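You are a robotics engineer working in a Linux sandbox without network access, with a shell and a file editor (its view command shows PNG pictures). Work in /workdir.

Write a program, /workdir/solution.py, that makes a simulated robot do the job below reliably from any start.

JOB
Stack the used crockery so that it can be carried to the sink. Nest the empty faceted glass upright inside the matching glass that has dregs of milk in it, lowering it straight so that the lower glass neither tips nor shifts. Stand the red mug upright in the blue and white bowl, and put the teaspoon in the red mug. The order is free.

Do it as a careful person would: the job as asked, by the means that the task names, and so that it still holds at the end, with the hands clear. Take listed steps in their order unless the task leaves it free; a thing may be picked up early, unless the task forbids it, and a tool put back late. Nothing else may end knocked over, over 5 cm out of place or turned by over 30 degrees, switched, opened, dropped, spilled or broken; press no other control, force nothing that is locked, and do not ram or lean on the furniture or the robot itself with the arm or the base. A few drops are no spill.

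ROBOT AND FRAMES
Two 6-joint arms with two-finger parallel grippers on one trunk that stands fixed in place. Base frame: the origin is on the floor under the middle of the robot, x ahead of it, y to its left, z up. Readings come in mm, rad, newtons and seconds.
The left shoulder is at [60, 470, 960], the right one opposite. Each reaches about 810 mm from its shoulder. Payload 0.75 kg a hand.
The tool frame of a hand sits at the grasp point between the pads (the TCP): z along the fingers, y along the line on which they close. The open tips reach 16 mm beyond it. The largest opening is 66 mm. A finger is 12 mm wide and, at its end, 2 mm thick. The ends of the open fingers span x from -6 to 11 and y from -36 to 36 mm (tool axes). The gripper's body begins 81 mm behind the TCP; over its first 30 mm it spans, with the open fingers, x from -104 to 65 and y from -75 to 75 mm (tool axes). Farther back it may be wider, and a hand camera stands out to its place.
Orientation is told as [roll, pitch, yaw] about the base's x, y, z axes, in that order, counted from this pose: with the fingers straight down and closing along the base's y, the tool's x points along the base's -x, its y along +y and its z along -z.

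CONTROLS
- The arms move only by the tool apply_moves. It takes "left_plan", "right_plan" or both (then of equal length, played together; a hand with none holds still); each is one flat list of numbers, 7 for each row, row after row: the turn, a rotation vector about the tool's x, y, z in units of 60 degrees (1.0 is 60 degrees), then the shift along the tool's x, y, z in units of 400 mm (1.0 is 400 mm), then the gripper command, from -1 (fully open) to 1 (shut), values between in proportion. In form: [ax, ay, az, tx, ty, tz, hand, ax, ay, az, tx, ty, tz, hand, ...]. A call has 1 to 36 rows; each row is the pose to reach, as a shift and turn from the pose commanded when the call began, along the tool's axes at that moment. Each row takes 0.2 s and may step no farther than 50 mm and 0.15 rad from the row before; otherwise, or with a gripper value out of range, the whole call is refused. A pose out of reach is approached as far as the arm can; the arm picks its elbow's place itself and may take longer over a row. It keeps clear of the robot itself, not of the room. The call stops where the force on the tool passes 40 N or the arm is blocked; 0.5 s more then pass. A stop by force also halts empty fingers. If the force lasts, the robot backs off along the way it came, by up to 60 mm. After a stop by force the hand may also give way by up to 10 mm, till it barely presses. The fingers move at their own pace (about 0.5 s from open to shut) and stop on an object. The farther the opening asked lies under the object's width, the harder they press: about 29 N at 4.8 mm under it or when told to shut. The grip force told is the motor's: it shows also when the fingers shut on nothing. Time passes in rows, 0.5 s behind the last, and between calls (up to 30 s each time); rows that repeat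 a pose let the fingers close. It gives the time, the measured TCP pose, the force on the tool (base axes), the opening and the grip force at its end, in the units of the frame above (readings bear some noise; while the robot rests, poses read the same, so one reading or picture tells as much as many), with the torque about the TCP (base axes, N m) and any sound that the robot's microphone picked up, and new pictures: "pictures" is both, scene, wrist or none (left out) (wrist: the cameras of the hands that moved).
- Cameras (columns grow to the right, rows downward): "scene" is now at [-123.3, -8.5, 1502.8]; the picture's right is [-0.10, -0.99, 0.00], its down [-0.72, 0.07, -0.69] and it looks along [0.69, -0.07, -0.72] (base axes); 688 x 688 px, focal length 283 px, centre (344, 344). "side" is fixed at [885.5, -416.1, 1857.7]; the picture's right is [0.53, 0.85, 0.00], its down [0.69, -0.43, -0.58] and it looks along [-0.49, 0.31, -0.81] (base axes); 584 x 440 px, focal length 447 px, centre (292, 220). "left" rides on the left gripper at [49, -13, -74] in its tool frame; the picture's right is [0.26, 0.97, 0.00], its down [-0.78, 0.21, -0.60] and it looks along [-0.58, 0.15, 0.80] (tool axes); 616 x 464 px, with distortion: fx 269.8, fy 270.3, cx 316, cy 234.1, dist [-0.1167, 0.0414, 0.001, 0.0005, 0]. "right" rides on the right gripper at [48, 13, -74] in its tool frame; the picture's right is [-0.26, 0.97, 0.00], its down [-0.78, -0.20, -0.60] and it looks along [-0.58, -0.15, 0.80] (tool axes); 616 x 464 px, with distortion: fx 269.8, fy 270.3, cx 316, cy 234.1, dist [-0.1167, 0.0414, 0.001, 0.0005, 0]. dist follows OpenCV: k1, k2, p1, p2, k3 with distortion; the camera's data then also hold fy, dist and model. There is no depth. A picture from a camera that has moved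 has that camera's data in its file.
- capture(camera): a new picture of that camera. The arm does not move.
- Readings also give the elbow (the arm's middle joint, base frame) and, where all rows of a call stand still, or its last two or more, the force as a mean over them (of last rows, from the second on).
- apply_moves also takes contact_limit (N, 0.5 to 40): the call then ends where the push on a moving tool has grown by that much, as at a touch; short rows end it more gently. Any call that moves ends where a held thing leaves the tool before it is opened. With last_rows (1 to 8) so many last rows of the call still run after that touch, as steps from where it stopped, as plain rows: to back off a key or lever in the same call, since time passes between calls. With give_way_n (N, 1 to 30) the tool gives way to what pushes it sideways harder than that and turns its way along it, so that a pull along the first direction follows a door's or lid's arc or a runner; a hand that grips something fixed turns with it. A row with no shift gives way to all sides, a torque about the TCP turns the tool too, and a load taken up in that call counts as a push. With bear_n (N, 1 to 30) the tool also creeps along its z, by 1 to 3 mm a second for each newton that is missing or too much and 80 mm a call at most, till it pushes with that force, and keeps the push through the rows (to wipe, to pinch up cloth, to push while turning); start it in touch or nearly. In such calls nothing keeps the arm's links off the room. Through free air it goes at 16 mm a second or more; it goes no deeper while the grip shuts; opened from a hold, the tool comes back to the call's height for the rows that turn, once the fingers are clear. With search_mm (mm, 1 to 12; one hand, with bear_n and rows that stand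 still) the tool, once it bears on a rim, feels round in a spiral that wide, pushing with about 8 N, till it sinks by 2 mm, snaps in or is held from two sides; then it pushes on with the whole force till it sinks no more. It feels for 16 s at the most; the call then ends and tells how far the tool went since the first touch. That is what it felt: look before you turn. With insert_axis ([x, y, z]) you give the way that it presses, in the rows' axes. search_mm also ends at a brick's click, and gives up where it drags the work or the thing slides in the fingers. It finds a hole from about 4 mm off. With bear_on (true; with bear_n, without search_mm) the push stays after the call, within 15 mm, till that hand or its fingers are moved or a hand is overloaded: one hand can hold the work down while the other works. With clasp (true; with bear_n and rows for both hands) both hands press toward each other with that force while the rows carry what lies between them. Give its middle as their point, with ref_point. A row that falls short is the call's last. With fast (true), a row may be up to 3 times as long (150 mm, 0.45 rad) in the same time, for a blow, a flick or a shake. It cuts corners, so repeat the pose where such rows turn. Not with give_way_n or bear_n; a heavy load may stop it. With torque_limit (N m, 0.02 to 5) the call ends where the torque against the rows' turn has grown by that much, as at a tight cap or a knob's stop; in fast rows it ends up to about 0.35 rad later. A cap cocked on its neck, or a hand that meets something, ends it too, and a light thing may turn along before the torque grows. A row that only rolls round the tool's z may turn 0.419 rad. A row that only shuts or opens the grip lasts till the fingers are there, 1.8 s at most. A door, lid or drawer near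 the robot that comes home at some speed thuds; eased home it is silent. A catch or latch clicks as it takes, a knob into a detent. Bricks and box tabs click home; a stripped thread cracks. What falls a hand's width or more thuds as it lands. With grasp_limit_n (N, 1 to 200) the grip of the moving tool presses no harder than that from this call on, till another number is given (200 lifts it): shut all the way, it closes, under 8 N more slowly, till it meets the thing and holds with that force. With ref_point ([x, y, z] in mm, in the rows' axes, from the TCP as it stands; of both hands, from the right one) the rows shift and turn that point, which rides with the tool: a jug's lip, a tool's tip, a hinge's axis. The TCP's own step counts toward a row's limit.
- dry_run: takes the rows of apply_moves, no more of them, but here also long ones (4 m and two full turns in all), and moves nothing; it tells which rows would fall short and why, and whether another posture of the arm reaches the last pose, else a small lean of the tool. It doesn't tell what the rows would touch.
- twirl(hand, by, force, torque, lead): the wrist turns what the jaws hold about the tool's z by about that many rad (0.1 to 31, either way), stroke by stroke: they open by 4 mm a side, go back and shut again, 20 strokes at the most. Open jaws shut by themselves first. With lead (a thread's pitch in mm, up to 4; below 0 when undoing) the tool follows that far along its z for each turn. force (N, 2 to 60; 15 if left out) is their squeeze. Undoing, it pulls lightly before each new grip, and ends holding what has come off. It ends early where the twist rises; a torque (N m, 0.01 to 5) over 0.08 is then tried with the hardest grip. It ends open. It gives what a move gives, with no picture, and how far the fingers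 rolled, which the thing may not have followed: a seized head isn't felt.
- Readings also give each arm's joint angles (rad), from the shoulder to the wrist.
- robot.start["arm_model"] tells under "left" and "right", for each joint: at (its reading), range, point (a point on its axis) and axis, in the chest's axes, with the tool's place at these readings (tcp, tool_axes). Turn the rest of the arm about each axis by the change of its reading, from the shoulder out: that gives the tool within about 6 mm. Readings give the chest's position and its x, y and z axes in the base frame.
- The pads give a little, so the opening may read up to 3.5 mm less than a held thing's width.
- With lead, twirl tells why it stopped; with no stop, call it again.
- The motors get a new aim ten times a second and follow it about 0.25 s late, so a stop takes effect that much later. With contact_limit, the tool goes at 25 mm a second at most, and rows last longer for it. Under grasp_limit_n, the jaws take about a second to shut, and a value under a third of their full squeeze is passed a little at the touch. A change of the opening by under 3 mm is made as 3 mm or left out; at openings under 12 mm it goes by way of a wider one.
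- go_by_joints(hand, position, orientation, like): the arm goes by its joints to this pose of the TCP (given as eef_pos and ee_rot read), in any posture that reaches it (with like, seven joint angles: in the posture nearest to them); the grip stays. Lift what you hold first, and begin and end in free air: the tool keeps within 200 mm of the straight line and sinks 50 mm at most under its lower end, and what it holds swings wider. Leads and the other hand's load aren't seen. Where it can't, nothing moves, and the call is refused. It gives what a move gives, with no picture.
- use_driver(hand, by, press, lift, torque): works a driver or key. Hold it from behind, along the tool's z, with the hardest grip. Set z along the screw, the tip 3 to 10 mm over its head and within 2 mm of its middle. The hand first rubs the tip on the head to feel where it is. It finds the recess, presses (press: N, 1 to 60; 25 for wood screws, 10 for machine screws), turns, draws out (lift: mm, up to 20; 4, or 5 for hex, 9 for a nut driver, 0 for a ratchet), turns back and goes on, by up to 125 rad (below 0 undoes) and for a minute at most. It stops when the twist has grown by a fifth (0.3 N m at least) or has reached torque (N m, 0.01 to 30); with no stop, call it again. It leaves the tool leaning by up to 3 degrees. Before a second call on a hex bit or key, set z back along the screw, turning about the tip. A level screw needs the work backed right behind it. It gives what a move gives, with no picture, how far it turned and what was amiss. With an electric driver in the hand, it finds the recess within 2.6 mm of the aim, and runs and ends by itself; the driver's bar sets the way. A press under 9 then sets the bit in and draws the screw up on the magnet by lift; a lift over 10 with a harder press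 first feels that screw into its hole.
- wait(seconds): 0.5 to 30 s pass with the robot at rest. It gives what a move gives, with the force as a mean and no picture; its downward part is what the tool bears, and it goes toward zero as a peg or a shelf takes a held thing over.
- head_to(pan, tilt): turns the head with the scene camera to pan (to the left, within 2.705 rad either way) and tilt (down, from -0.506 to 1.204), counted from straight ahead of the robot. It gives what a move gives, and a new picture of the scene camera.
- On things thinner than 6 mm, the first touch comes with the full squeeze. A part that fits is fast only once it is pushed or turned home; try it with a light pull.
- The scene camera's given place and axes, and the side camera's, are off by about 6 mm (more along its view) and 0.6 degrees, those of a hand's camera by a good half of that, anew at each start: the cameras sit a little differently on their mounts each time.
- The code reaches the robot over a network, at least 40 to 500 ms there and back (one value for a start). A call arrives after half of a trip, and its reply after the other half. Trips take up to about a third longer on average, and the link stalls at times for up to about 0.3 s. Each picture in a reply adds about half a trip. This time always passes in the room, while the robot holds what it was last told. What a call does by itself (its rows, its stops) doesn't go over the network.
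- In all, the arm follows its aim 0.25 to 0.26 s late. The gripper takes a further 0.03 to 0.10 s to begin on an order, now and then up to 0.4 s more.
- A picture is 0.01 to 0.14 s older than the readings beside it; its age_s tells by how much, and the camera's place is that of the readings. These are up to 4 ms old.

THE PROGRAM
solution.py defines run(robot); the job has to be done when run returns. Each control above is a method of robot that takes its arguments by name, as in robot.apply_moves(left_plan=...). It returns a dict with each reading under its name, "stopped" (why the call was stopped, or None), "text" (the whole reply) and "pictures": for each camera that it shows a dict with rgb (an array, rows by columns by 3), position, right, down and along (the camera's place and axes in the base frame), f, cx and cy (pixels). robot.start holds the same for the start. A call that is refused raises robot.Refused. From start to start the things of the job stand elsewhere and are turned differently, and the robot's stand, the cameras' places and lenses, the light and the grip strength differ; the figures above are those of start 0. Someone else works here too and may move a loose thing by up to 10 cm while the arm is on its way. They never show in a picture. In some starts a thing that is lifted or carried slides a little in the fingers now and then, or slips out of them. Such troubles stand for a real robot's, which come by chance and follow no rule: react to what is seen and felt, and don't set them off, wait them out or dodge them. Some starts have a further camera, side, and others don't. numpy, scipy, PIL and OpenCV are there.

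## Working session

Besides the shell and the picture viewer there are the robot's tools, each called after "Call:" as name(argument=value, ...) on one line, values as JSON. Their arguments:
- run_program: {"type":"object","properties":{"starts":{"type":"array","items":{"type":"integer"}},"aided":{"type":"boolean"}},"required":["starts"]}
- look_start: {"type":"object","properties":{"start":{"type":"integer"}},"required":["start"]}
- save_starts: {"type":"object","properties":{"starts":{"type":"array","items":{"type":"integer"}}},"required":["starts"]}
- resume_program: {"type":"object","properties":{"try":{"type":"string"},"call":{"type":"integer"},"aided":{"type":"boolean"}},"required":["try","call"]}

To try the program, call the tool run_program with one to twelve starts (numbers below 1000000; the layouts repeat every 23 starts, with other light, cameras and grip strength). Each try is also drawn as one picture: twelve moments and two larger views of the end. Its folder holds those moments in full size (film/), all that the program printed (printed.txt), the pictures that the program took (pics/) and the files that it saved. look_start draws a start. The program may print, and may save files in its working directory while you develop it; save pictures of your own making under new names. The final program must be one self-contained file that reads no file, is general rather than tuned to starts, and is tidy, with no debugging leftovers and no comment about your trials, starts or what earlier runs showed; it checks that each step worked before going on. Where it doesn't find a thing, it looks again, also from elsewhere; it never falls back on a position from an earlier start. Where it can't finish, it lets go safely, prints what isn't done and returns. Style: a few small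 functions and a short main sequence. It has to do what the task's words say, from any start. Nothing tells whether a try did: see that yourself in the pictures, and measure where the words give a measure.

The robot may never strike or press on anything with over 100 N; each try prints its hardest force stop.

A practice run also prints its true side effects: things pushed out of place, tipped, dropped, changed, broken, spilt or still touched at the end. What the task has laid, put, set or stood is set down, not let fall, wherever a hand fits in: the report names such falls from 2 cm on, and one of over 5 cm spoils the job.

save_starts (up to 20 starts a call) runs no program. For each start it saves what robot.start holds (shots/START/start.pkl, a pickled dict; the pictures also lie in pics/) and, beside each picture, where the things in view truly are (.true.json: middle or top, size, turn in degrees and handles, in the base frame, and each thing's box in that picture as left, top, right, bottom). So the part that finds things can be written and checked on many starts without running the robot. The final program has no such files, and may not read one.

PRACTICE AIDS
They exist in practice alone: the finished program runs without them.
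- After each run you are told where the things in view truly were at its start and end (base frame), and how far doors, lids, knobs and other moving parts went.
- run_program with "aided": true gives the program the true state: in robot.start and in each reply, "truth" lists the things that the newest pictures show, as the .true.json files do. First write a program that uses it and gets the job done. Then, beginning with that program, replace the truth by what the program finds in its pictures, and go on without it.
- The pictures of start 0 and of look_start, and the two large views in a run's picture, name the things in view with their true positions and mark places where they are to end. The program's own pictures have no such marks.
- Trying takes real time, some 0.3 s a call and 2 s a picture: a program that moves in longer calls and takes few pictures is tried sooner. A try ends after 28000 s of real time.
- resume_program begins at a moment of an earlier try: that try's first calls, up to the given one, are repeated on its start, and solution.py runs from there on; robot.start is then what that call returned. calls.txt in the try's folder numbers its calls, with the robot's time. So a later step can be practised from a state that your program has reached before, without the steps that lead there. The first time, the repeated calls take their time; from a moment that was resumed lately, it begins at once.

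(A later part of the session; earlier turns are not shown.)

Call:
run_program(starts=[0,7,15,1,3,8,12,13], aided=true)

```text
start 0: the program ran to its end; ended at 611 s after 295 calls; force stops 0; side effects: none; picture: runs/013_start0/film.png
truly, at the start (base frame, mm): faceted glass middle [527.0, -132.0, 965.0], turned 124.0 degrees; faceted glass middle [541.0, -402.0, 965.0], turned -56.0 degrees; mug middle [542.0, 7.0, 967.0], turned 81.0 degrees; cereal bowl middle [455.0, 228.0, 954.0], turned 135.0 degrees; teaspoon middle [418.0, 30.0, 927.0], turned 98.0 degrees; black probe middle [645.0, 377.0, 926.0], turned -90.0 degrees; red probe middle [670.0, 377.0, 926.0], turned -90.0 degrees
truly, at the end (base frame, mm): faceted glass middle [540.0, -402.0, 996.0], turned 94.0 degrees; faceted glass middle [540.0, -402.0, 965.0], turned -56.0 degrees; mug middle [448.0, 239.0, 980.0], turned 125.0 degrees; cereal bowl middle [454.0, 229.0, 954.0], turned 141.0 degrees; teaspoon middle [477.0, 236.0, 1002.0], turned -155.0 degrees; black probe middle [645.0, 377.0, 926.0], turned -90.0 degrees
truly, parts that move: multimeter dial turns from -90 (shut) to 90 (open) degrees: 0 at the start, 0 to 0 on the way, 0 at the end; tool drawer slides from 0 (shut) to 420 (open) mm: 0 at the start, 0 to 0 on the way, 0 at the end; crockery door turns from 0 (shut) to 100 (open) degrees: 0 at the start, 0 to 0 on the way, 0 at the end; pantry door turns from 0 (shut) to 100 (open) degrees: 0 at the start, 0 to 0 on the way, 0 at the end
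9/14 -1:5.9/19 4:5.9/10
  let go 7.6 [487.5 401.1 919.1] yaw 30 tilt 0.5
 v49 c238 red mug: a=0.91 [ 457.4  227.6 1030.1] yaw -0 tilt 3.3 d [-0.6  0.9  1.1] | err [-1.8  3.9  2.6] true yaw 126.0 tilt 4
 v50 c240 red mug: a=0.87 [ 458.5  227.5 1029.2] yaw -0 tilt 2.8 d [ 1.1 -0.  -0.8] | err [-0.7  3.9  1.7] true yaw 126.0 tilt 4
  located red mug [ 458.5  227.5 1029.2] yaw 124 tilt 2.8 | err [-0.7  3.9  1.7] true yaw 126.0 tilt 4
  IS_IN v50 teaspoon False 0.87 [487. 400. 920.] yaw 30 tilt 0.0 False
 v51 c242 teaspoon: a=0.87 [485.8 400.  920. ] yaw 31 tilt 0.0 d [-0.7 -1.   0. ] | err [-3.2 -1.   0. ] true yaw 30.0 tilt 0
 v52 c244 teaspoon: a=0.83 [486.2 400.9 920. ] yaw 29 tilt 0.0 d [0.4 0.9 0. ] | err [-2.8 -0.1  0. ] true yaw 30.0 tilt 0
  located teaspoon [486.2 400.9 920. ] yaw 29 tilt 0.0 | err [-2.8 -0.1  0. ] true yaw 30.0 tilt 0
PLAN t515 teaspoon left tilt 5 [-0.2  0.2  1.7 -0.1  1.3 -0.7]  [-0.8  0.1  0.1  2.   0.4  1.7] [-0.3  0.2  0.1] 67
 v53 c246 teaspoon: a=0.96 [486.4 401.1 920. ] yaw 29 tilt 0.0 d [0.1 0.2 0. ] | err [-2.6  0.1  0. ] true yaw 30.0 tilt 0
 v54 c248 teaspoon: a=0.92 [485.9 400.5 920. ] yaw 29 tilt 0.0 d [-0.4 -0.6  0. ] | err [-3.1 -0.5  0. ] true yaw 30.0 tilt 0
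   lower c261 left 7.0 gap 27.4 off [-0.6 -0.3] 27:29.7/6 .. 8:10.7/7 5:7.9/6 2:6.9/15 -1:6.8/18 -4:6.8/22 4:7.0/3
 v55 c264 HELD teaspoon: a=1.00 [484.5 402.6 934.4] yaw 30 tilt 0.0 hold [-46.3   0.   11.1] chg [-2.   0.  -0.2  0.   0.   0. ] | err [-2.5  1.6 -0.6] true yaw 29.0 tilt 2
 v50 c264 red mug: a=0.87 [ 458.5  227.5 1029.1] yaw 124 tilt 2.7 d [-0.  -0.  -0.1] | err [-0.7  3.9  1.6] true yaw 126.0 tilt 4
  carried c266 t560 lowest 131 off [-0.4 -1.4] [-1.   0.2  1.6  1.5  1.5  1.4]
 v56 c267 HELD teaspoon: a=1.00 [ 460.1  228.3 1121.6] yaw -150 tilt 79.7 hold [-46.8  -0.5  11.1] chg [-0.5 -0.5 -0.   0.   0.   0. ] | err [3.1 3.3 4.6] true yaw -156.0 tilt 80
  MOVED? v56 red mug False sum -23.3 seen 30 at [-1 -1]
   lower c288 left 5.1 gap 8.2 off [1.8 1.2] 101:108.0/6 .. 3:9.7/3 -0:7.2/6 -3:5.5/7 -6:5.4/6 -9:5.2/9 -4:5.1/4
  let go 8.2 [ 463.1  230.7 1005.8] yaw -150 tilt 80.6
 v57 c294 red mug: a=0.82 [ 456.5  226.9 1029.4] yaw 124 tilt 2.8 d [-2.  -0.7  0.3] | err [-2.4  3.4  1.9] true yaw 125.0 tilt 3
  IS_IN v57 teaspoon True 0.82 [ 460.8  229.3 1007.6] yaw -150 tilt 80.0 [('facet', 540, -402, 996, 1), ('facet', 540, -402, 965, 0), ('mug', 448, 239, 980, 3), ('cerea', 454, 229, 954, 0), ('teasp', 477, 236, 1002, 63)]
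END t 611.0 calls 295 real 801

start 7: the program ran to its end; ended at 640 s after 324 calls; force stops 0; side effects: none; picture: runs/013_start7/film.png
truly, at the start (base frame, mm): faceted glass middle [548.0, -246.0, 965.0], turned -18.0 degrees; faceted glass middle [448.0, -396.0, 965.0], turned -158.0 degrees; mug middle [567.0, 11.0, 967.0], turned 72.0 degrees; cereal bowl middle [475.0, 251.0, 954.0], turned -109.0 degrees; teaspoon middle [440.0, -92.0, 927.0], turned -110.0 degrees; black probe middle [645.0, 377.0, 926.0], turned -90.0 degrees; red probe middle [670.0, 377.0, 926.0], turned -90.0 degrees
truly, at the end (base frame, mm): faceted glass middle [448.0, -396.0, 997.0], turned -49.0 degrees; faceted glass middle [448.0, -396.0, 965.0], turned -157.0 degrees; mug middle [482.0, 261.0, 980.0], turned 61.0 degrees; cereal bowl middle [476.0, 250.0, 954.0], turned -109.0 degrees; teaspoon middle [489.0, 251.0, 1004.0], turned -167.0 degrees; black probe middle [645.0, 377.0, 926.0], turned -90.0 degrees
truly, parts that move: multimeter dial turns from -90 (shut) to 90 (open) degrees: 0 at the start, 0 to 0 on the way, 0 at the end; tool drawer slides from 0 (shut) to 420 (open) mm: 0 at the start, 0 to 0 on the way, 0 at the end; crockery door turns from 0 (shut) to 100 (open) degrees: 0 at the start, 0 to 0 on the way, 0 at the end
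go 7.4 [447.2 -99.5 920.1] yaw -90 tilt 0.4
 v57 c263 red mug: a=0.98 [ 458.6  246.4 1030.4] yaw -0 tilt 7.7 d [0.3 0.6 2.8] | err [-14.2   2.1   2.9] true yaw 61.0 tilt 8
 v58 c265 red mug: a=0.99 [ 460.5  245.7 1027.5] yaw -0 tilt 7.8 d [ 1.9 -0.8 -2.9] | err [-12.3   1.3   0. ] true yaw 61.0 tilt 8
  located red mug [ 460.5  245.7 1027.5] yaw 60 tilt 7.8 | err [-12.3   1.3   0. ] true yaw 61.0 tilt 8
  IS_IN v58 teaspoon False 0.99 [ 447. -100.  920.] yaw -90 tilt 0.0 False
 v59 c267 teaspoon: a=0.84 [442.5 -96.7 920. ] yaw -90 tilt 0.0 d [ 0.5 -6.7  0. ] | err [-7.5  1.3  0. ] true yaw -90.0 tilt 3
 v60 c269 teaspoon: a=0.83 [443.4 -97.4 920. ] yaw -89 tilt 0.0 d [ 0.9 -0.7  0. ] | err [-6.6  0.6  0. ] true yaw -90.0 tilt 3
  located teaspoon [443.4 -97.4 920. ] yaw -89 tilt 0.0 | err [-6.6  0.6  0. ] true yaw -90.0 tilt 3
PLAN t545 teaspoon left tilt -40 [-0.8  0.7  1.  -0.6  0.9  1. ]  [-0.4 -0.2  0.3  0.9  1.6 -0. ] [-0.8 -0.2  0.4] 60
 v61 c271 teaspoon: a=0.89 [443.6 -99.5 920. ] yaw -90 tilt 0.0 d [ 0.2 -2.2  0. ] | err [-6.4 -1.5  0. ] true yaw -90.0 tilt 3
 v62 c273 teaspoon: a=0.74 [443.6 -96.9 920. ] yaw -89 tilt 0.0 d [-0.   2.6  0. ] | err [-6.4  1.1  0. ] true yaw -90.0 tilt 3
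   lower c286 left 8.8 gap 28.2 off [2.  0.8] 23:29.5/7 .. 4:11.6/8 1:8.8/6 -2:8.9/12 -5:8.7/15 -8:8.6/17 0:8.8/4
 v63 c289 HELD teaspoon: a=0.92 [ 445.1 -100.2  938.7] yaw -89 tilt 0.7 hold [-33.    0.2  51.8] chg [-2.3  0.2  1.9  0.   0.   0. ] | err [-4.9 -1.2 -0.3] true yaw -91.0 tilt 5
 v58 c289 red mug: a=0.99 [ 460.4  245.9 1027.8] yaw 60 tilt 7.8 d [-0.1  0.3  0.3] | err [-12.4   1.5   0.3] true yaw 61.0 tilt 8
  carried c291 t588 lowest 131 off [-3.5 -0.9] [-0.7  0.1  1.2  0.5  1.4  2.2]
 v64 c292 HELD teaspoon: a=0.99 [ 467.7  245.1 1120.2] yaw -165 tilt 79.6 hold [-34.2   0.8  52.8] chg [-1.1  0.5  1.   0.   0.   0. ] | err [-3.3 -0.9  3.2] true yaw -169.0 tilt 83
  MOVED? v64 red mug False sum 0.0 seen 0 at [-6 -6]
   lower c317 left 3.1 gap 8.0 off [0.3 2.1] 121:112.7/12 .. 11:9.4/6 8:7.3/6 5:4.5/5 2:3.3/8 -1:3.1/11 3:3.1/0
  let go 8.0 [ 473.3  248.4 1002.9] yaw -162 tilt 81.5
 v65 c323 red mug: a=0.96 [ 459.6  245.8 1029.1] yaw 60 tilt 7.6 d [-0.8 -0.1  1.3] | err [-13.2   1.5   1.6] true yaw 61.0 tilt 8
  IS_IN v65 teaspoon True 0.96 [ 471.4  246.5 1006.6] yaw -165 tilt 80.0 [('facet', 448, -396, 997, 1), ('facet', 448, -396, 965, 0), ('mug', 482, 261, 980, 8), ('cerea', 476, 250, 954, 0), ('teasp', 489, 251, 1004, 72)]
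END t 639.8 calls 324 real 823

start 15: the program ran to its end; ended at 553 s after 258 calls; force stops 0; side effects: none; picture: runs/013_start15/film.png
truly, at the start (base frame, mm): faceted glass middle [516.0, -256.0, 965.0], turned 123.0 degrees; faceted glass middle [606.0, -401.0, 965.0], turned 119.0 degrees; mug middle [556.0, 6.0, 967.0], turned 103.0 degrees; cereal bowl middle [455.0, 296.0, 954.0], turned -22.0 degrees; teaspoon middle [438.0, 85.0, 927.0], turned 98.0 degrees; black probe middle [645.0, 377.0, 926.0], turned -90.0 degrees; red probe middle [670.0, 377.0, 926.0], turned -90.0 degrees
truly, at the end (base frame, mm): faceted glass middle [604.0, -401.0, 999.0], turned 81.0 degrees; faceted glass middle [605.0, -401.0, 965.0], turned 119.0 degrees; mug middle [456.0, 307.0, 980.0], turned 100.0 degrees; cereal bowl middle [457.0, 295.0, 954.0], turned -21.0 degrees; teaspoon middle [494.0, 136.0, 927.0], turned 74.0 degrees; black probe middle [645.0, 377.0, 926.0], turned -90.0 degrees
truly, parts that move: multimeter dial turns from -90 (shut) to 90 (open) degrees: 0 at the start, 0 to 0 on the way, 0 at the end; tool drawer slides from 0 (shut) to 420 (open) mm: 0 at the start, 0 to 0 on the way, 0 at the end
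] | err [-1.5  0.4  4.4] true yaw 100.0 tilt 2
 v63 c237 red mug: a=0.94 [ 458.8  288.7 1030.3] yaw 0 tilt 1.8 d [ 1.   0.  -1.5] | err [-0.5  0.5  2.8] true yaw 100.0 tilt 2
  located red mug [ 458.8  288.7 1030.3] yaw 96 tilt 1.8 | err [-0.5  0.5  2.8] true yaw 100.0 tilt 2
  IS_IN v63 teaspoon False 0.94 [496.9 135.3 920. ] yaw 75 tilt 0.0 False
 v64 c239 teaspoon: a=0.85 [495.8 138.  920. ] yaw 76 tilt 0.0 d [0.9 3.2 0. ] | err [1.8 2.  0. ] true yaw 74.0 tilt 13
 v65 c241 teaspoon: a=0.78 [496.6 136.1 920. ] yaw 77 tilt 0.0 d [ 0.7 -1.9  0. ] | err [2.6 0.1 0. ] true yaw 74.0 tilt 13
  located teaspoon [496.6 136.1 920. ] yaw 77 tilt 0.0 | err [2.6 0.1 0. ] true yaw 74.0 tilt 13
Trouble: no hand can take the teaspoon where it stands.
 v66 c243 red mug: a=0.81 [ 458.3  288.8 1031.1] yaw -0 tilt 4.2 d [-1.  -0.4  0.8] | err [-1.   0.5  3.6] true yaw 100.0 tilt 2
 v67 c245 red mug: a=0.92 [ 459.1  288.5 1030. ] yaw 0 tilt 2.1 d [ 0.8 -0.3 -1.2] | err [-0.2  0.2  2.5] true yaw 100.0 tilt 2
  located red mug [ 459.1  288.5 1030. ] yaw 96 tilt 2.1 | err [-0.2  0.2  2.5] true yaw 100.0 tilt 2
  IS_IN v67 teaspoon False 0.92 [496.6 136.1 920. ] yaw 77 tilt 0.0 False
 v68 c247 teaspoon: a=0.82 [495.1 136.2 920. ] yaw 76 tilt 0.0 d [-1.   0.6  0. ] | err [1.1 0.2 0. ] true yaw 74.0 tilt 13
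 v69 c249 teaspoon: a=0.74 [495.3 134.9 920. ] yaw 77 tilt 0.0 d [ 0.2 -1.3  0. ] | err [ 1.3 -1.1  0. ] true yaw 74.0 tilt 13
  located teaspoon [495.3 134.9 920. ] yaw 77 tilt 0.0 | err [ 1.3 -1.1  0. ] true yaw 74.0 tilt 13
Trouble: no hand can take the teaspoon where it stands.
 v70 c251 red mug: a=0.80 [ 456.8  289.4 1034.8] yaw -0 tilt 5.0 d [-1.3  0.4  4.9] | err [-2.5  1.2  7.3] true yaw 100.0 tilt 2
 v71 c253 red mug: a=0.90 [ 459.1  288.7 1030.1] yaw -0 tilt 2.1 d [ 2.2 -0.7 -4.7] | err [-0.2  0.4  2.6] true yaw 100.0 tilt 2
  located red mug [ 459.1  288.7 1030.1] yaw 96 tilt 2.1 | err [-0.2  0.4  2.6] true yaw 100.0 tilt 2
  IS_IN v71 teaspoon False 0.9 [495.3 134.9 920. ] yaw 77 tilt 0.0 False
 v72 c255 teaspoon: a=0.82 [495.7 136.2 920. ] yaw 76 tilt 0.0 d [-0.6  0.3  0. ] | err [1.7 0.2 0. ] true yaw 74.0 tilt 13
 v73 c257 teaspoon: a=0.78 [496.8 136.  920. ] yaw 77 tilt 0.0 d [ 1.2 -0.2  0. ] | err [2.8 0.  0. ] true yaw 74.0 tilt 13
  located teaspoon [496.8 136.  920. ] yaw 77 tilt 0.0 | err [2.8 0.  0. ] true yaw 74.0 tilt 13
Trouble: no hand can take the teaspoon where it stands.
Not done: the teaspoon is not in the red mug.
END t 553.0 calls 258 real 739

start 1: the program ran to its end; ended at 1040 s after 447 calls; force stops 0; side effects: bistro glass tipped; bistro glass was dropped, not set down; picture: runs/013_start1/film.png
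truly, at the start (base frame, mm): faceted glass middle [385.0, -42.0, 965.0], turned 0.0 degrees; faceted glass middle [464.0, -300.0, 965.0], turned -175.0 degrees; mug middle [415.0, 207.0, 967.0], turned -90.0 degrees; cereal bowl middle [304.0, 398.0, 954.0], turned 148.0 degrees; teaspoon middle [267.0, 196.0, 927.0], turned -129.0 degrees; hob screw middle [536.0, -500.0, 923.0], turned -87.0 degrees; hob screw middle [540.0, -410.0, 928.0], turned -90.0 degrees; hob screw middle [562.0, -468.0, 923.0], turned 47.0 degrees; insulating tape middle [550.0, -630.0, 929.0], turned -90.0 degrees; spanner middle [525.0, 160.0, 924.0], turned -107.0 degrees; blanking cap middle [570.0, -280.0, 944.0], turned -90.0 degrees; gas union middle [570.0, -280.0, 935.0], turned -90.0 degrees; spanner middle [545.0, 315.0, 923.0], turned -42.0 degrees; tool drawer middle [465.0, -431.0, 774.0], slid to 0.0 (shut 0.0, open 420.0); hob screw middle [654.0, -430.0, 932.0], turned -90.0 degrees; screw dish middle [670.0, -430.0, 933.0], turned -90.0 degrees
truly, at the end (base frame, mm): faceted glass middle [291.0, -215.0, 957.0], turned -51.0 degrees; faceted glass middle [464.0, -300.0, 965.0], turned -175.0 degrees; mug middle [304.0, 384.0, 979.0], turned -92.0 degrees; cereal bowl middle [304.0, 398.0, 954.0], turned 148.0 degrees; teaspoon middle [307.0, 384.0, 1002.0], turned 103.0 degrees; black probe middle [495.0, 528.0, 926.0], turned -90.0 degrees; red probe middle [520.0, 528.0, 926.0], turned -90.0 degrees; hob screw middle [536.0, -500.0, 923.0], turned -87.0 degrees; hob screw middle [540.0, -410.0, 928.0], turned -90.0 degrees; hob screw middle [562.0, -468.0, 923.0], turned 47.0 degrees; plug fuse middle [569.0, 505.0, 923.0], turned -82.0 degrees; spanner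 middle [545.0, 315.0, 923.0], turned -42.0 degrees; insulating tape middle [550.0, -630.0, 929.0], turned -90.0 degrees; red test lead middle [558.0, 645.0, 923.0]; blanking cap middle [570.0, -280.0, 944.0], turned -90.0 degrees; black test lead middle [534.0, 685.0, 923.0]
truly, parts that move: tool drawer slides from 0 (shut) to 420 (open) mm: 0 at the start, 0 to 0 on the way, 0 at the end; multimeter dial turns from -90 (shut) to 90 (open) degrees: 0 at the start, 0 to 0 on the way, 0 at the end
p', 267, 196, 927, 0)]
 v137 c390 red mug: a=0.97 [ 301.9  405.6 1026.7] yaw 0 tilt 4.5 d [0.1 1.1 0.8] | err [-2.7  2.6  0.2] true yaw -92.0 tilt 5
 v138 c392 red mug: a=0.98 [ 302.5  405.7 1026.4] yaw 0 tilt 5.1 d [ 0.5  0.1 -0.4] | err [-2.2  2.7 -0.1] true yaw -92.0 tilt 5
  located red mug [ 302.5  405.7 1026.4] yaw -92 tilt 5.1 | err [-2.2  2.7 -0.1] true yaw -92.0 tilt 5
  IS_IN v138 teaspoon False 0.98 [283.5 194.3 920. ] yaw -130 tilt 0.0 False
 v139 c394 teaspoon: a=0.95 [268.6 196.5 920. ] yaw -128 tilt 0.0 d [-2.4 -3.3  0. ] | err [1.6 0.5 0. ] true yaw -129.0 tilt 0
 v140 c396 teaspoon: a=0.98 [267.9 195.6 920. ] yaw -129 tilt 0.0 d [-0.7 -0.9  0. ] | err [ 0.9 -0.4  0. ] true yaw -129.0 tilt 0
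  located teaspoon [267.9 195.6 920. ] yaw -129 tilt 0.0 | err [ 0.9 -0.4  0. ] true yaw -129.0 tilt 0
PLAN t949 teaspoon left tilt -10 [-0.7  0.   2.  -0.1  1.1  1.7]  [ 1.2  0.  -0.3 -2.3  0.7 -1.3] [-1.4  0.2  3. ] 160
 v141 c398 teaspoon: a=0.90 [267.9 194.7 920. ] yaw -129 tilt 0.0 d [ 0.  -0.9  0. ] | err [ 0.9 -1.3  0. ] true yaw -129.0 tilt 0
 v142 c400 teaspoon: a=0.91 [267.4 194.2 920. ] yaw -128 tilt 0.0 d [-0.5 -0.5  0. ] | err [ 0.4 -1.8  0. ] true yaw -129.0 tilt 0
   lower c413 left 6.7 gap 28.1 off [0.4 0.6] 27:30.5/7 .. 4:8.1/6 1:6.5/14 -2:6.5/21 -4:6.4/26 -7:6.4/32 1:6.7/10
 v143 c416 HELD teaspoon: a=1.00 [264.4 196.4 934.1] yaw -129 tilt 0.1 hold [-44.8  -0.5  24.1] chg [-1.  -0.5  0.2  0.  -0.   0. ] | err [-1.6 -1.6 -0.9] true yaw -128.0 tilt 1
 v138 c416 red mug: a=0.98 [ 302.4  405.7 1026.5] yaw -92 tilt 5.1 d [-0.1  0.   0.2] | err [-2.3  2.7  0. ] true yaw -92.0 tilt 5
  carried c418 t996 lowest 130 off [ 0.8 -1.7] [ 0.5 -0.4  2.1 -1.2  1.8 -1.4]
 v144 c419 HELD teaspoon: a=1.00 [ 304.4  395.1 1120.8] yaw 107 tilt 80.6 hold [-45.6   0.   24.2] chg [-0.7  0.5  0.1  0.  -0.   0. ] | err [-0.6 -4.9  5.8] true yaw 115.0 tilt 85
  MOVED? v144 red mug False sum -19.2 seen 24 at [ 0 -3]
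   lower c440 left 5.7 gap 8.1 off [ 0.2 -3.1] 103:112.3/5 .. 3:12.2/6 -0:9.6/6 -3:6.6/8 -6:6.0/10 -9:5.7/13 -4:5.7/3
  let go 8.1 [ 305.4  393.2 1003.9] yaw 100 tilt 81.0
 v145 c446 red mug: a=0.96 [ 301.9  405.7 1026.8] yaw -92 tilt 4.5 d [-0.4 -0.1  0.2] | err [-2.7  2.7  0.3] true yaw -92.0 tilt 5
  IS_IN v145 teaspoon True 0.96 [ 304.1  396.9 1005.1] yaw 105 tilt 80.0 [('facet', 291, -215, 957, 78), ('facet', 464, -300, 965, 0), ('mug', 304, 384, 979, 5), ('cerea', 304, 398, 954, 0), ('teasp', 307, 384, 1002, 71)]
END t 1039.7 calls 447 real 1771

start 3: the program ran to its end; ended at 352 s after 185 calls; force stops 0; side effects: none; picture: runs/013_start3/film.png
truly, at the start (base frame, mm): faceted glass middle [425.0, -44.0, 965.0], turned -174.0 degrees; faceted glass middle [463.0, -277.0, 965.0], turned 10.0 degrees; mug middle [488.0, 83.0, 967.0], turned -18.0 degrees; cereal bowl middle [440.0, 404.0, 954.0], turned 142.0 degrees; teaspoon middle [371.0, 220.0, 927.0], turned 178.0 degrees; hob screw middle [636.0, -500.0, 923.0], turned -87.0 degrees; hob screw middle [640.0, -410.0, 928.0], turned -90.0 degrees; hob screw middle [662.0, -468.0, 923.0], turned 47.0 degrees; insulating tape middle [650.0, -630.0, 929.0], turned -90.0 degrees; spanner middle [625.0, 160.0, 924.0], turned -107.0 degrees
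truly, at the end (base frame, mm): faceted glass middle [463.0, -277.0, 997.0], turned 172.0 degrees; faceted glass middle [462.0, -277.0, 965.0], turned 11.0 degrees; mug middle [453.0, 406.0, 980.0], turned 15.0 degrees; cereal bowl middle [440.0, 404.0, 954.0], turned 142.0 degrees; teaspoon middle [452.0, 417.0, 1005.0], turned -129.0 degrees; black probe middle [595.0, 528.0, 926.0], turned -90.0 degrees; red probe middle [620.0, 528.0, 926.0], turned -90.0 degrees; hob screw middle [636.0, -500.0, 923.0], turned -87.0 degrees; hob screw middle [640.0, -410.0, 928.0], turned -90.0 degrees; hob screw middle [662.0, -468.0, 923.0], turned 47.0 degrees
truly, parts that move: tool drawer slides from 0 (shut) to 420 (open) mm: 0 at the start, 0 to 0 on the way, 0 at the end
 ('cerea', 440, 404, 954, 0), ('teasp', 371, 220, 927, 0)]
 v26 c127 red mug: a=0.91 [ 432.4  398.4 1027.1] yaw -0 tilt 9.0 d [ 0.6 -0.7  0.1] | err [-2.3 -2.7 -0.4] true yaw 15.0 tilt 6
 v27 c129 red mug: a=0.94 [ 432.2  398.6 1027. ] yaw -0 tilt 5.8 d [-0.2  0.2 -0.1] | err [-2.5 -2.5 -0.5] true yaw 15.0 tilt 6
  located red mug [ 432.2  398.6 1027. ] yaw 12 tilt 5.8 | err [-2.5 -2.5 -0.5] true yaw 15.0 tilt 6
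  IS_IN v27 teaspoon False 0.94 [366.6 221.8 920. ] yaw 180 tilt 0.0 False
 v28 c131 teaspoon: a=0.98 [373.2 219.2 920. ] yaw 178 tilt 0.0 d [-3.4 -2.1  0. ] | err [ 2.2 -0.8  0. ] true yaw 178.0 tilt 0
 v29 c133 teaspoon: a=0.85 [374.1 219.2 920. ] yaw 178 tilt 0.0 d [0.9 0.  0. ] | err [ 3.1 -0.8  0. ] true yaw 178.0 tilt 0
  located teaspoon [374.1 219.2 920. ] yaw 178 tilt 0.0 | err [ 3.1 -0.8  0. ] true yaw 178.0 tilt 0
PLAN t258 teaspoon left tilt -10 [-0.6  0.4  1.4 -0.   1.5  2.6]  [ 1.1 -0.1  0.  -2.4 -0.2  0.6] [-0.9  0.2  1.7] 32
 v30 c135 teaspoon: a=0.95 [372.  219.3 920. ] yaw 179 tilt 0.0 d [-2.  0.  0.] | err [ 1.  -0.7  0. ] true yaw 178.0 tilt 0
 v31 c137 teaspoon: a=0.95 [373.6 219.1 920. ] yaw 178 tilt 0.0 d [ 1.6 -0.1  0. ] | err [ 2.6 -0.9  0. ] true yaw 178.0 tilt 0
   lower c151 left 6.6 gap 27.3 off [-0.5 -0.5] 24:29.6/7 .. 3:8.1/6 -0:6.5/12 -3:6.4/17 -6:6.4/20 -9:6.4/23 -1:6.6/4
 v32 c154 HELD teaspoon: a=0.98 [370.4 222.1 935.5] yaw 178 tilt 0.4 hold [-45.3  -1.2  24. ] chg [-1.5 -1.2  0.3  0.  -0.   0. ] | err [ 0.4  1.1 -0.5] true yaw 178.0 tilt 0
 v27 c154 red mug: a=0.94 [ 432.6  398.5 1027.5] yaw 12 tilt 5.8 d [ 0.5 -0.   0.5] | err [-2.  -2.6  0. ] true yaw 15.0 tilt 6
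  carried c156 t305 lowest 131 off [ 0.2 -2.7] [-0.7 -0.1  1.7  1.1  1.4  1.6]
 v33 c157 HELD teaspoon: a=1.00 [ 446.4  405.7 1122. ] yaw -135 tilt 73.4 hold [-43.9  -0.2  23.8] chg [ 1.5  1.  -0.3  0.  -0.   0. ] | err [-1.6 -2.3  5. ] true yaw -132.0 tilt 82
  MOVED? v33 red mug False sum -15.2 seen 19 at [-1  0]
   lower c178 left 7.5 gap 8.1 off [1.1 0.3] 120:112.1/6 .. 18:12.8/6 15:9.6/6 12:7.9/6 9:7.6/8 6:7.6/11 11:7.5/3
  let go 8.1 [ 447.1  409.8 1004.1] yaw -135 tilt 75.1
 v34 c184 red mug: a=0.96 [ 433.   399.2 1027.7] yaw 12 tilt 5.6 d [0.3 0.7 0.2] | err [-1.7 -1.9  0.2] true yaw 15.0 tilt 5
  IS_IN v34 teaspoon True 0.96 [ 445.3  408.8 1003.6] yaw -135 tilt 74.0 [('facet', 463, -277, 997, 1), ('facet', 462, -277, 965, 0), ('mug', 453, 406, 980, 5), ('cerea', 440, 404, 954, 0), ('teasp', 452, 417, 1005, 76)]
END t 352.2 calls 185 real 495

start 8: the program ran to its end; ended at 356 s after 177 calls; force stops 0; side effects: none; picture: runs/013_start8/film.png
truly, at the start (base frame, mm): faceted glass middle [453.0, -233.0, 965.0], turned -76.0 degrees; faceted glass middle [468.0, -487.0, 965.0], turned -104.0 degrees; mug middle [410.0, -49.0, 967.0], turned -92.0 degrees; cereal bowl middle [406.0, 284.0, 954.0], turned 156.0 degrees; teaspoon middle [290.0, 63.0, 927.0], turned -82.0 degrees; black probe middle [545.0, 377.0, 926.0], turned -90.0 degrees; red probe middle [570.0, 377.0, 926.0], turned -90.0 degrees; black test lead middle [584.0, 535.0, 923.0]; cross-head screwdriver middle [550.0, -220.0, 934.0], turned 86.0 degrees; red test lead middle [608.0, 495.0, 923.0]; plug fuse middle [619.0, 355.0, 923.0], turned -82.0 degrees; pliers middle [621.0, -202.0, 928.0], turned -81.0 degrees; plug fuse middle [664.0, 380.0, 923.0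], turned -82.0 degrees
truly, at the end (base frame, mm): faceted glass middle [467.0, -487.0, 996.0], turned -135.0 degrees; faceted glass middle [467.0, -487.0, 965.0], turned -105.0 degrees; mug middle [408.0, 270.0, 980.0], turned -78.0 degrees; cereal bowl middle [407.0, 283.0, 954.0], turned 156.0 degrees; teaspoon middle [415.0, 299.0, 1002.0], turned -126.0 degrees; black probe middle [545.0, 377.0, 926.0], turned -90.0 degrees; red probe middle [570.0, 377.0, 926.0], turned -90.0 degrees; black test lead middle [584.0, 535.0, 923.0]; blanking cap middle [620.0, -430.0, 944.0], turned -90.0 degrees; cross-head screwdriver middle [550.0, -220.0, 934.0], turned 86.0 degrees; red test lead middle [608.0, 495.0, 923.0]; gas union middle [620.0, -430.0, 935.0], turned -90.0 degrees; hob screw middle [586.0, -650.0, 923.0], turned -87.0 degrees; hob screw middle [612.0, -618.0, 923.0], turned 47.0 degrees; plug fuse middle [619.0, 355.0, 923.0], turned -82.0 degrees
truly, parts that move: multimeter dial turns from -90 (shut) to 90 (open) degrees: 0 at the start, 0 to 0 on the way, 0 at the end; tool drawer slides from 0 (shut) to 420 (open) mm: 0 at the start, 0 to 0 on the way, 0 at the end
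4), ('cerea', 407, 283, 954, 0), ('teasp', 290, 63, 927, 0)]
 v25 c121 red mug: a=0.98 [ 405.3  288.2 1031.5] yaw 0 tilt 3.5 d [-1.3  1.2  3.5] | err [-1.1 -0.4  4. ] true yaw -79.0 tilt 4
 v26 c123 red mug: a=1.00 [ 406.   287.7 1028.7] yaw 0 tilt 3.5 d [ 0.7 -0.5 -2.8] | err [-0.4 -1.   1.2] true yaw -79.0 tilt 4
  located red mug [ 406.   287.7 1028.7] yaw -80 tilt 3.5 | err [-0.4 -1.   1.2] true yaw -79.0 tilt 4
  IS_IN v26 teaspoon False 1.0 [296.1  64.7 920. ] yaw -85 tilt 0.0 False
 v27 c125 teaspoon: a=0.89 [292.4  62.2 920. ] yaw -82 tilt 0.0 d [-0.3 -2.   0. ] | err [ 2.4 -0.8  0. ] true yaw -82.0 tilt 0
 v28 c127 teaspoon: a=0.86 [291.2  62.4 920. ] yaw -82 tilt 0.0 d [-1.2  0.2  0. ] | err [ 1.2 -0.6  0. ] true yaw -82.0 tilt 0
  located teaspoon [291.2  62.4 920. ] yaw -82 tilt 0.0 | err [ 1.2 -0.6  0. ] true yaw -82.0 tilt 0
PLAN t261 teaspoon left tilt -25 [-0.9  0.1  2.  -0.3  0.7  0.7]  [-0.3  0.1  0.2  0.6 -1.2 -0.1] [-0.4  0.2 -0.3] 32
 v29 c129 teaspoon: a=0.88 [291.9  63.7 920. ] yaw -82 tilt 0.0 d [0.7 1.3 0. ] | err [1.9 0.7 0. ] true yaw -82.0 tilt 0
 v30 c131 teaspoon: a=0.78 [292.1  62.1 920. ] yaw -82 tilt 0.0 d [ 0.2 -1.6  0. ] | err [ 2.1 -0.9  0. ] true yaw -82.0 tilt 0
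   lower c143 left 7.9 gap 27.9 off [0.1 0. ] 28:29.9/6 .. 9:11.0/7 6:7.9/10 3:7.8/14 -0:7.8/18 -3:7.8/22 6:7.9/2
 v31 c146 HELD teaspoon: a=1.00 [288.7  62.3 933.4] yaw -82 tilt 0.5 hold [-39.6  -0.5  38.4] chg [-0.5 -0.5  0.2  0.   0.   0. ] | err [-0.3 -1.7  0.4] true yaw -81.0 tilt 3
 v26 c146 red mug: a=1.00 [ 405.7  288.  1028.4] yaw -80 tilt 3.6 d [-0.3  0.4 -0.3] | err [-0.7 -0.6  0.9] true yaw -79.0 tilt 4
  carried c147 t305 lowest 133 off [-2.7 -2.8] [-0.8  0.1  1.3  0.8  1.8  1.7]
 v32 c148 HELD teaspoon: a=1.00 [ 414.8  292.7 1123.2] yaw -136 tilt 73.2 hold [-38.    0.   37.6] chg [ 1.6  0.5 -0.7  0.   0.   0. ] | err [5.8 4.7 5.2] true yaw -132.0 tilt 74
  MOVED? v32 red mug False sum -3.2 seen 4 at [-6 -3]
   lower c170 left 5.4 gap 7.7 off [0.3 4.5] 117:111.1/8 .. 11:12.3/7 8:10.1/6 5:7.2/6 2:6.4/9 -1:5.6/11 3:5.4/3
  let go 7.7 [ 418.3  298.6 1002.7] yaw -128 tilt 73.9
 v33 c176 red mug: a=0.96 [ 400.9  287.9 1028.4] yaw -80 tilt 6.7 d [-4.8 -0.1  0. ] | err [-3.2 -0.6  0.9] true yaw -78.0 tilt 7
  IS_IN v33 teaspoon True 0.96 [ 416.7  295.5 1004.3] yaw -135 tilt 74.0 [('facet', 467, -487, 996, 1), ('facet', 467, -487, 965, 0), ('mug', 408, 270, 980, 7), ('cerea', 407, 283, 954, 0), ('teasp', 415, 299, 1002, 68)]
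END t 356.0 calls 177 real 487

start 12: the program ran to its end; ended at 438 s after 238 calls; force stops 0; side effects: none; picture: runs/013_start12/film.png
truly, at the start (base frame, mm): faceted glass middle [362.0, -86.0, 965.0], turned -98.0 degrees; faceted glass middle [560.0, -287.0, 965.0], turned 111.0 degrees; mug middle [519.0, 68.0, 967.0], turned -87.0 degrees; cereal bowl middle [443.0, 338.0, 954.0], turned 159.0 degrees; teaspoon middle [375.0, 121.0, 927.0], turned -87.0 degrees; hob screw middle [636.0, -500.0, 923.0], turned -87.0 degrees; hob screw middle [640.0, -410.0, 928.0], turned -90.0 degrees; hob screw middle [662.0, -468.0, 923.0], turned 47.0 degrees; insulating tape middle [650.0, -630.0, 929.0], turned -90.0 degrees
truly, at the end (base frame, mm): faceted glass middle [558.0, -288.0, 999.0], turned -159.0 degrees; faceted glass middle [558.0, -287.0, 965.0], turned 110.0 degrees; mug middle [444.0, 324.0, 980.0], turned -79.0 degrees; cereal bowl middle [444.0, 337.0, 954.0], turned 159.0 degrees; teaspoon middle [452.0, 339.0, 999.0], turned -172.0 degrees; black probe middle [595.0, 528.0, 926.0], turned -90.0 degrees; red probe middle [620.0, 528.0, 926.0], turned -90.0 degrees; hob screw middle [636.0, -500.0, 923.0], turned -87.0 degrees; hob screw middle [640.0, -410.0, 928.0], turned -90.0 degrees; hob screw middle [662.0, -468.0, 923.0], turned 47.0 degrees
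truly, parts that move: tool drawer slides from 0 (shut) to 420 (open) mm: 0 at the start, 0 to 0 on the way, 0 at the end
o 8.0 [371.  118.2 920.8] yaw -87 tilt 0.7
 v32 c180 red mug: a=0.93 [ 429.   342.3 1029.7] yaw 0 tilt 6.5 d [0.1 0.9 0.6] | err [-11.4  -0.3   2.2] true yaw -79.0 tilt 7
 v33 c182 red mug: a=0.88 [ 430.4  341.9 1027.6] yaw 0 tilt 6.7 d [ 1.4 -0.4 -2.1] | err [-10.   -0.7   0.1] true yaw -79.0 tilt 7
  located red mug [ 430.4  341.9 1027.6] yaw -76 tilt 6.7 | err [-10.   -0.7   0.1] true yaw -79.0 tilt 7
  IS_IN v33 teaspoon False 0.88 [370.8 120.7 920. ] yaw -86 tilt 0.0 False
 v34 c184 teaspoon: a=0.84 [371.9 119.7 920. ] yaw -85 tilt 0.0 d [ 0.2 -2.   0. ] | err [-5.1 -0.3  0. ] true yaw -86.0 tilt 0
 v35 c186 teaspoon: a=0.87 [372.6 119.2 920. ] yaw -86 tilt 0.0 d [ 0.7 -0.5  0. ] | err [-4.4 -0.8  0. ] true yaw -86.0 tilt 0
  located teaspoon [372.6 119.2 920. ] yaw -86 tilt 0.0 | err [-4.4 -0.8  0. ] true yaw -86.0 tilt 0
PLAN t346 teaspoon left tilt -20 [-0.7  0.2  1.8 -0.3  0.9  1. ]  [ 0.9 -0.3  0.2 -2.   1.2 -0.3] [-1.3 -0.2  1.8] 51
 v36 c188 teaspoon: a=0.90 [372.2 119.3 920. ] yaw -86 tilt 0.0 d [-0.5  0.1  0. ] | err [-4.8 -0.7  0. ] true yaw -86.0 tilt 0
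 v37 c190 teaspoon: a=0.77 [372.7 118.1 920. ] yaw -86 tilt 0.0 d [ 0.5 -1.2  0. ] | err [-4.3 -1.9  0. ] true yaw -86.0 tilt 0
   lower c202 left 7.4 gap 27.6 off [-0.4 -0.2] 23:28.9/6 .. 4:11.1/7 1:8.2/6 -2:7.3/14 -5:7.3/20 -8:7.3/22 1:7.4/1
 v38 c205 HELD teaspoon: a=0.91 [369.3 118.5 934.2] yaw -86 tilt 0.4 hold [-41.7  -0.2  33.6] chg [-0.5 -0.2  0.2  0.  -0.   0. ] | err [-5.7 -2.5  0.2] true yaw -86.0 tilt 0
 v33 c205 red mug: a=0.85 [ 430.2  341.9 1027.2] yaw -76 tilt 7.0 d [-0.2 -0.  -0.4] | err [-10.1  -0.7  -0.3] true yaw -79.0 tilt 7
  carried c207 t389 lowest 132 off [ 1.5 -0.6] [-0.5 -0.3  1.8  0.6  0.9  2.5]
 v39 c208 HELD teaspoon: a=1.00 [ 449.5  342.1 1122.9] yaw -177 tilt 73.9 hold [-40.5  -0.8  33.2] chg [ 1.2 -0.5 -0.4  0.  -0.   0. ] | err [0.5 2.1 4.9] true yaw -174.0 tilt 74
  MOVED? v39 red mug False sum -10.4 seen 13 at [0 1]
   lower c230 left 3.3 gap 8.0 off [-1.5 -3.8] 126:112.6/9 .. 14:13.4/8 11:10.4/6 8:7.0/6 5:5.7/8 2:5.3/10 6:3.3/2
  let go 8.0 [447.6 337.4 999.8] yaw -178 tilt 75.5
 v40 c237 red mug: a=0.98 [ 429.9  342.5 1028.5] yaw -76 tilt 6.2 d [-0.3  0.6  1.3] | err [-10.4  -0.1   1. ] true yaw -79.0 tilt 6
  IS_IN v40 teaspoon True 0.98 [ 447.7  342.1 1003.3] yaw 180 tilt 74.0 [('facet', 558, -288, 999, 1), ('facet', 558, -287, 965, 0), ('mug', 444, 324, 980, 6), ('cerea', 444, 337, 954, 0), ('teasp', 452, 339, 999, 66)]
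END t 438.3 calls 238 real 584

start 13: the program ran to its end; ended at 303 s after 177 calls; force stops 0; side effects: none; picture: runs/013_start13/film.png
truly, at the start (base frame, mm): faceted glass middle [465.0, -242.0, 965.0], turned 117.0 degrees; faceted glass middle [507.0, -401.0, 965.0], turned 5.0 degrees; mug middle [515.0, 120.0, 967.0], turned -90.0 degrees; cereal bowl middle [466.0, 351.0, 954.0], turned -45.0 degrees; teaspoon middle [370.0, 76.0, 927.0], turned 105.0 degrees; black probe middle [595.0, 478.0, 926.0], turned -90.0 degrees; red probe middle [620.0, 478.0, 926.0], turned -90.0 degrees; hob screw middle [640.0, -460.0, 928.0], turned -90.0 degrees; hob screw middle [636.0, -550.0, 923.0], turned -87.0 degrees; hob screw middle [662.0, -518.0, 923.0], turned 47.0 degrees; plug fuse middle [669.0, 455.0, 923.0], turned -82.0 degrees; black test lead middle [634.0, 635.0, 923.0]; red test lead middle [658.0, 595.0, 923.0]; blanking cap middle [670.0, -330.0, 944.0], turned -90.0 degrees
truly, at the end (base frame, mm): faceted glass middle [506.0, -400.0, 996.0], turned 89.0 degrees; faceted glass middle [506.0, -400.0, 965.0], turned 7.0 degrees; mug middle [470.0, 339.0, 981.0], turned -73.0 degrees; cereal bowl middle [466.0, 351.0, 954.0], turned -45.0 degrees; teaspoon middle [469.0, 339.0, 1002.0], turned 106.0 degrees; black probe middle [595.0, 478.0, 926.0], turned -90.0 degrees; red probe middle [620.0, 478.0, 926.0], turned -90.0 degrees; hob screw middle [640.0, -460.0, 928.0], turned -90.0 degrees; hob screw middle [636.0, -550.0, 923.0], turned -87.0 degrees
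truly, parts that move: tool drawer slides from 0 (shut) to 420 (open) mm: 0 at the start, 0 to 0 on the way, 0 at the end; crockery door turns from 0 (shut) to 100 (open) degrees: 0 at the start, 0 to 0 on the way, 0 at the end; multimeter dial turns from -90 (shut) to 90 (open) degrees: 0 at the start, 0 to 0 on the way, 0 at the end
7, 0)]
 v26 c119 red mug: a=0.81 [ 466.4  355.5 1026.8] yaw -0 tilt 8.4 d [ 0.6  0.1 -2.5] | err [ 0.6 -1.8 -1.7] true yaw -74.0 tilt 2
 v27 c121 red mug: a=0.97 [ 466.   356.2 1029.6] yaw -0 tilt 1.8 d [-0.4  0.8  2.8] | err [ 0.3 -1.1  1.1] true yaw -74.0 tilt 2
  located red mug [ 466.   356.2 1029.6] yaw -72 tilt 1.8 | err [ 0.3 -1.1  1.1] true yaw -74.0 tilt 2
  IS_IN v27 teaspoon False 0.97 [368.4  88.4 920. ] yaw 105 tilt 0.0 False
 v28 c123 teaspoon: a=0.82 [373.7  75.1 920. ] yaw 106 tilt 0.0 d [ 1.3 -5.4  0. ] | err [ 3.7 -0.9  0. ] true yaw 105.0 tilt 0
 v29 c125 teaspoon: a=0.85 [373.2  75.3 920. ] yaw 105 tilt 0.0 d [-0.5  0.2  0. ] | err [ 3.2 -0.7  0. ] true yaw 105.0 tilt 0
  located teaspoon [373.2  75.3 920. ] yaw 105 tilt 0.0 | err [ 3.2 -0.7  0. ] true yaw 105.0 tilt 0
PLAN t218 teaspoon left tilt 5 [-0.9  0.7  1.   0.   1.4 -2.8]  [ 1.3 -0.2  0.1 -3.  -0.3  2.7] [-0.7 -0.   1. ] 37
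 v30 c127 teaspoon: a=0.98 [373.8  74.9 920. ] yaw 105 tilt 0.0 d [ 0.6 -0.4  0. ] | err [ 3.8 -1.1  0. ] true yaw 105.0 tilt 0
 v31 c129 teaspoon: a=0.96 [373.2  75.9 920. ] yaw 105 tilt 0.0 d [-0.6  1.   0. ] | err [ 3.2 -0.1  0. ] true yaw 105.0 tilt 0
   settle c133 off [ 0.7  0.2 -4.7  0.4  0.1 -0.2]
   lower c142 left 6.8 gap 28.1 off [ 0.6 -0.7] 21:21.3/5 .. 9:9.4/7 6:7.5/5 3:6.6/15 0:6.6/18 -3:6.7/19 5:6.8/-2
 v32 c145 HELD teaspoon: a=1.00 [373.9  77.2 937.8] yaw 105 tilt 0.2 hold [-45.2   0.8  10.9] chg [-1.   0.8 -0.1  0.   0.   0. ] | err [ 2.9  0.2 -0.2] true yaw 104.0 tilt 0
 v27 c145 red mug: a=0.97 [ 465.4  356.3 1030.2] yaw -72 tilt 2.0 d [-0.6  0.1  0.6] | err [-0.3 -0.9  1.7] true yaw -74.0 tilt 2
  carried c147 t259 lowest 137 off [1.5 1. ] [ 0.2  0.   1.7 -1.4  1.5 -1.4]
 v33 c148 HELD teaspoon: a=1.00 [ 470.4  351.9 1128.2] yaw 104 tilt 80.2 hold [-45.2  -0.2  10.9] chg [ 0. -1.  0.  0.  0.  0.] | err [ 3.4 -7.1  5.2] true yaw 104.0 tilt 80
  MOVED? v33 red mug False sum -23.7 seen 32 at [0 0]
   lower c170 left 4.1 gap 8.1 off [ 0.8 -0.7] 97:110.5/6 .. -1:11.0/5 -4:8.1/5 -7:5.2/5 -10:4.4/6 -12:4.3/8 -8:4.1/4
  let go 8.1 [ 469.   349.5 1005.8] yaw 106 tilt 80.4
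 v34 c176 red mug: a=0.94 [ 463.5  356.4 1031.3] yaw -72 tilt 2.2 d [-1.9  0.   1.1] | err [-0.9 -0.8  2.8] true yaw -73.0 tilt 3
  IS_IN v34 teaspoon True 0.94 [ 468.   350.6 1008.6] yaw 105 tilt 80.0 [('facet', 506, -400, 996, 1), ('facet', 506, -400, 965, 0), ('mug', 470, 339, 981, 3), ('cerea', 466, 351, 954, 0), ('teasp', 469, 339, 1002, 65)]
END t 303.3 calls 177 real 427
```

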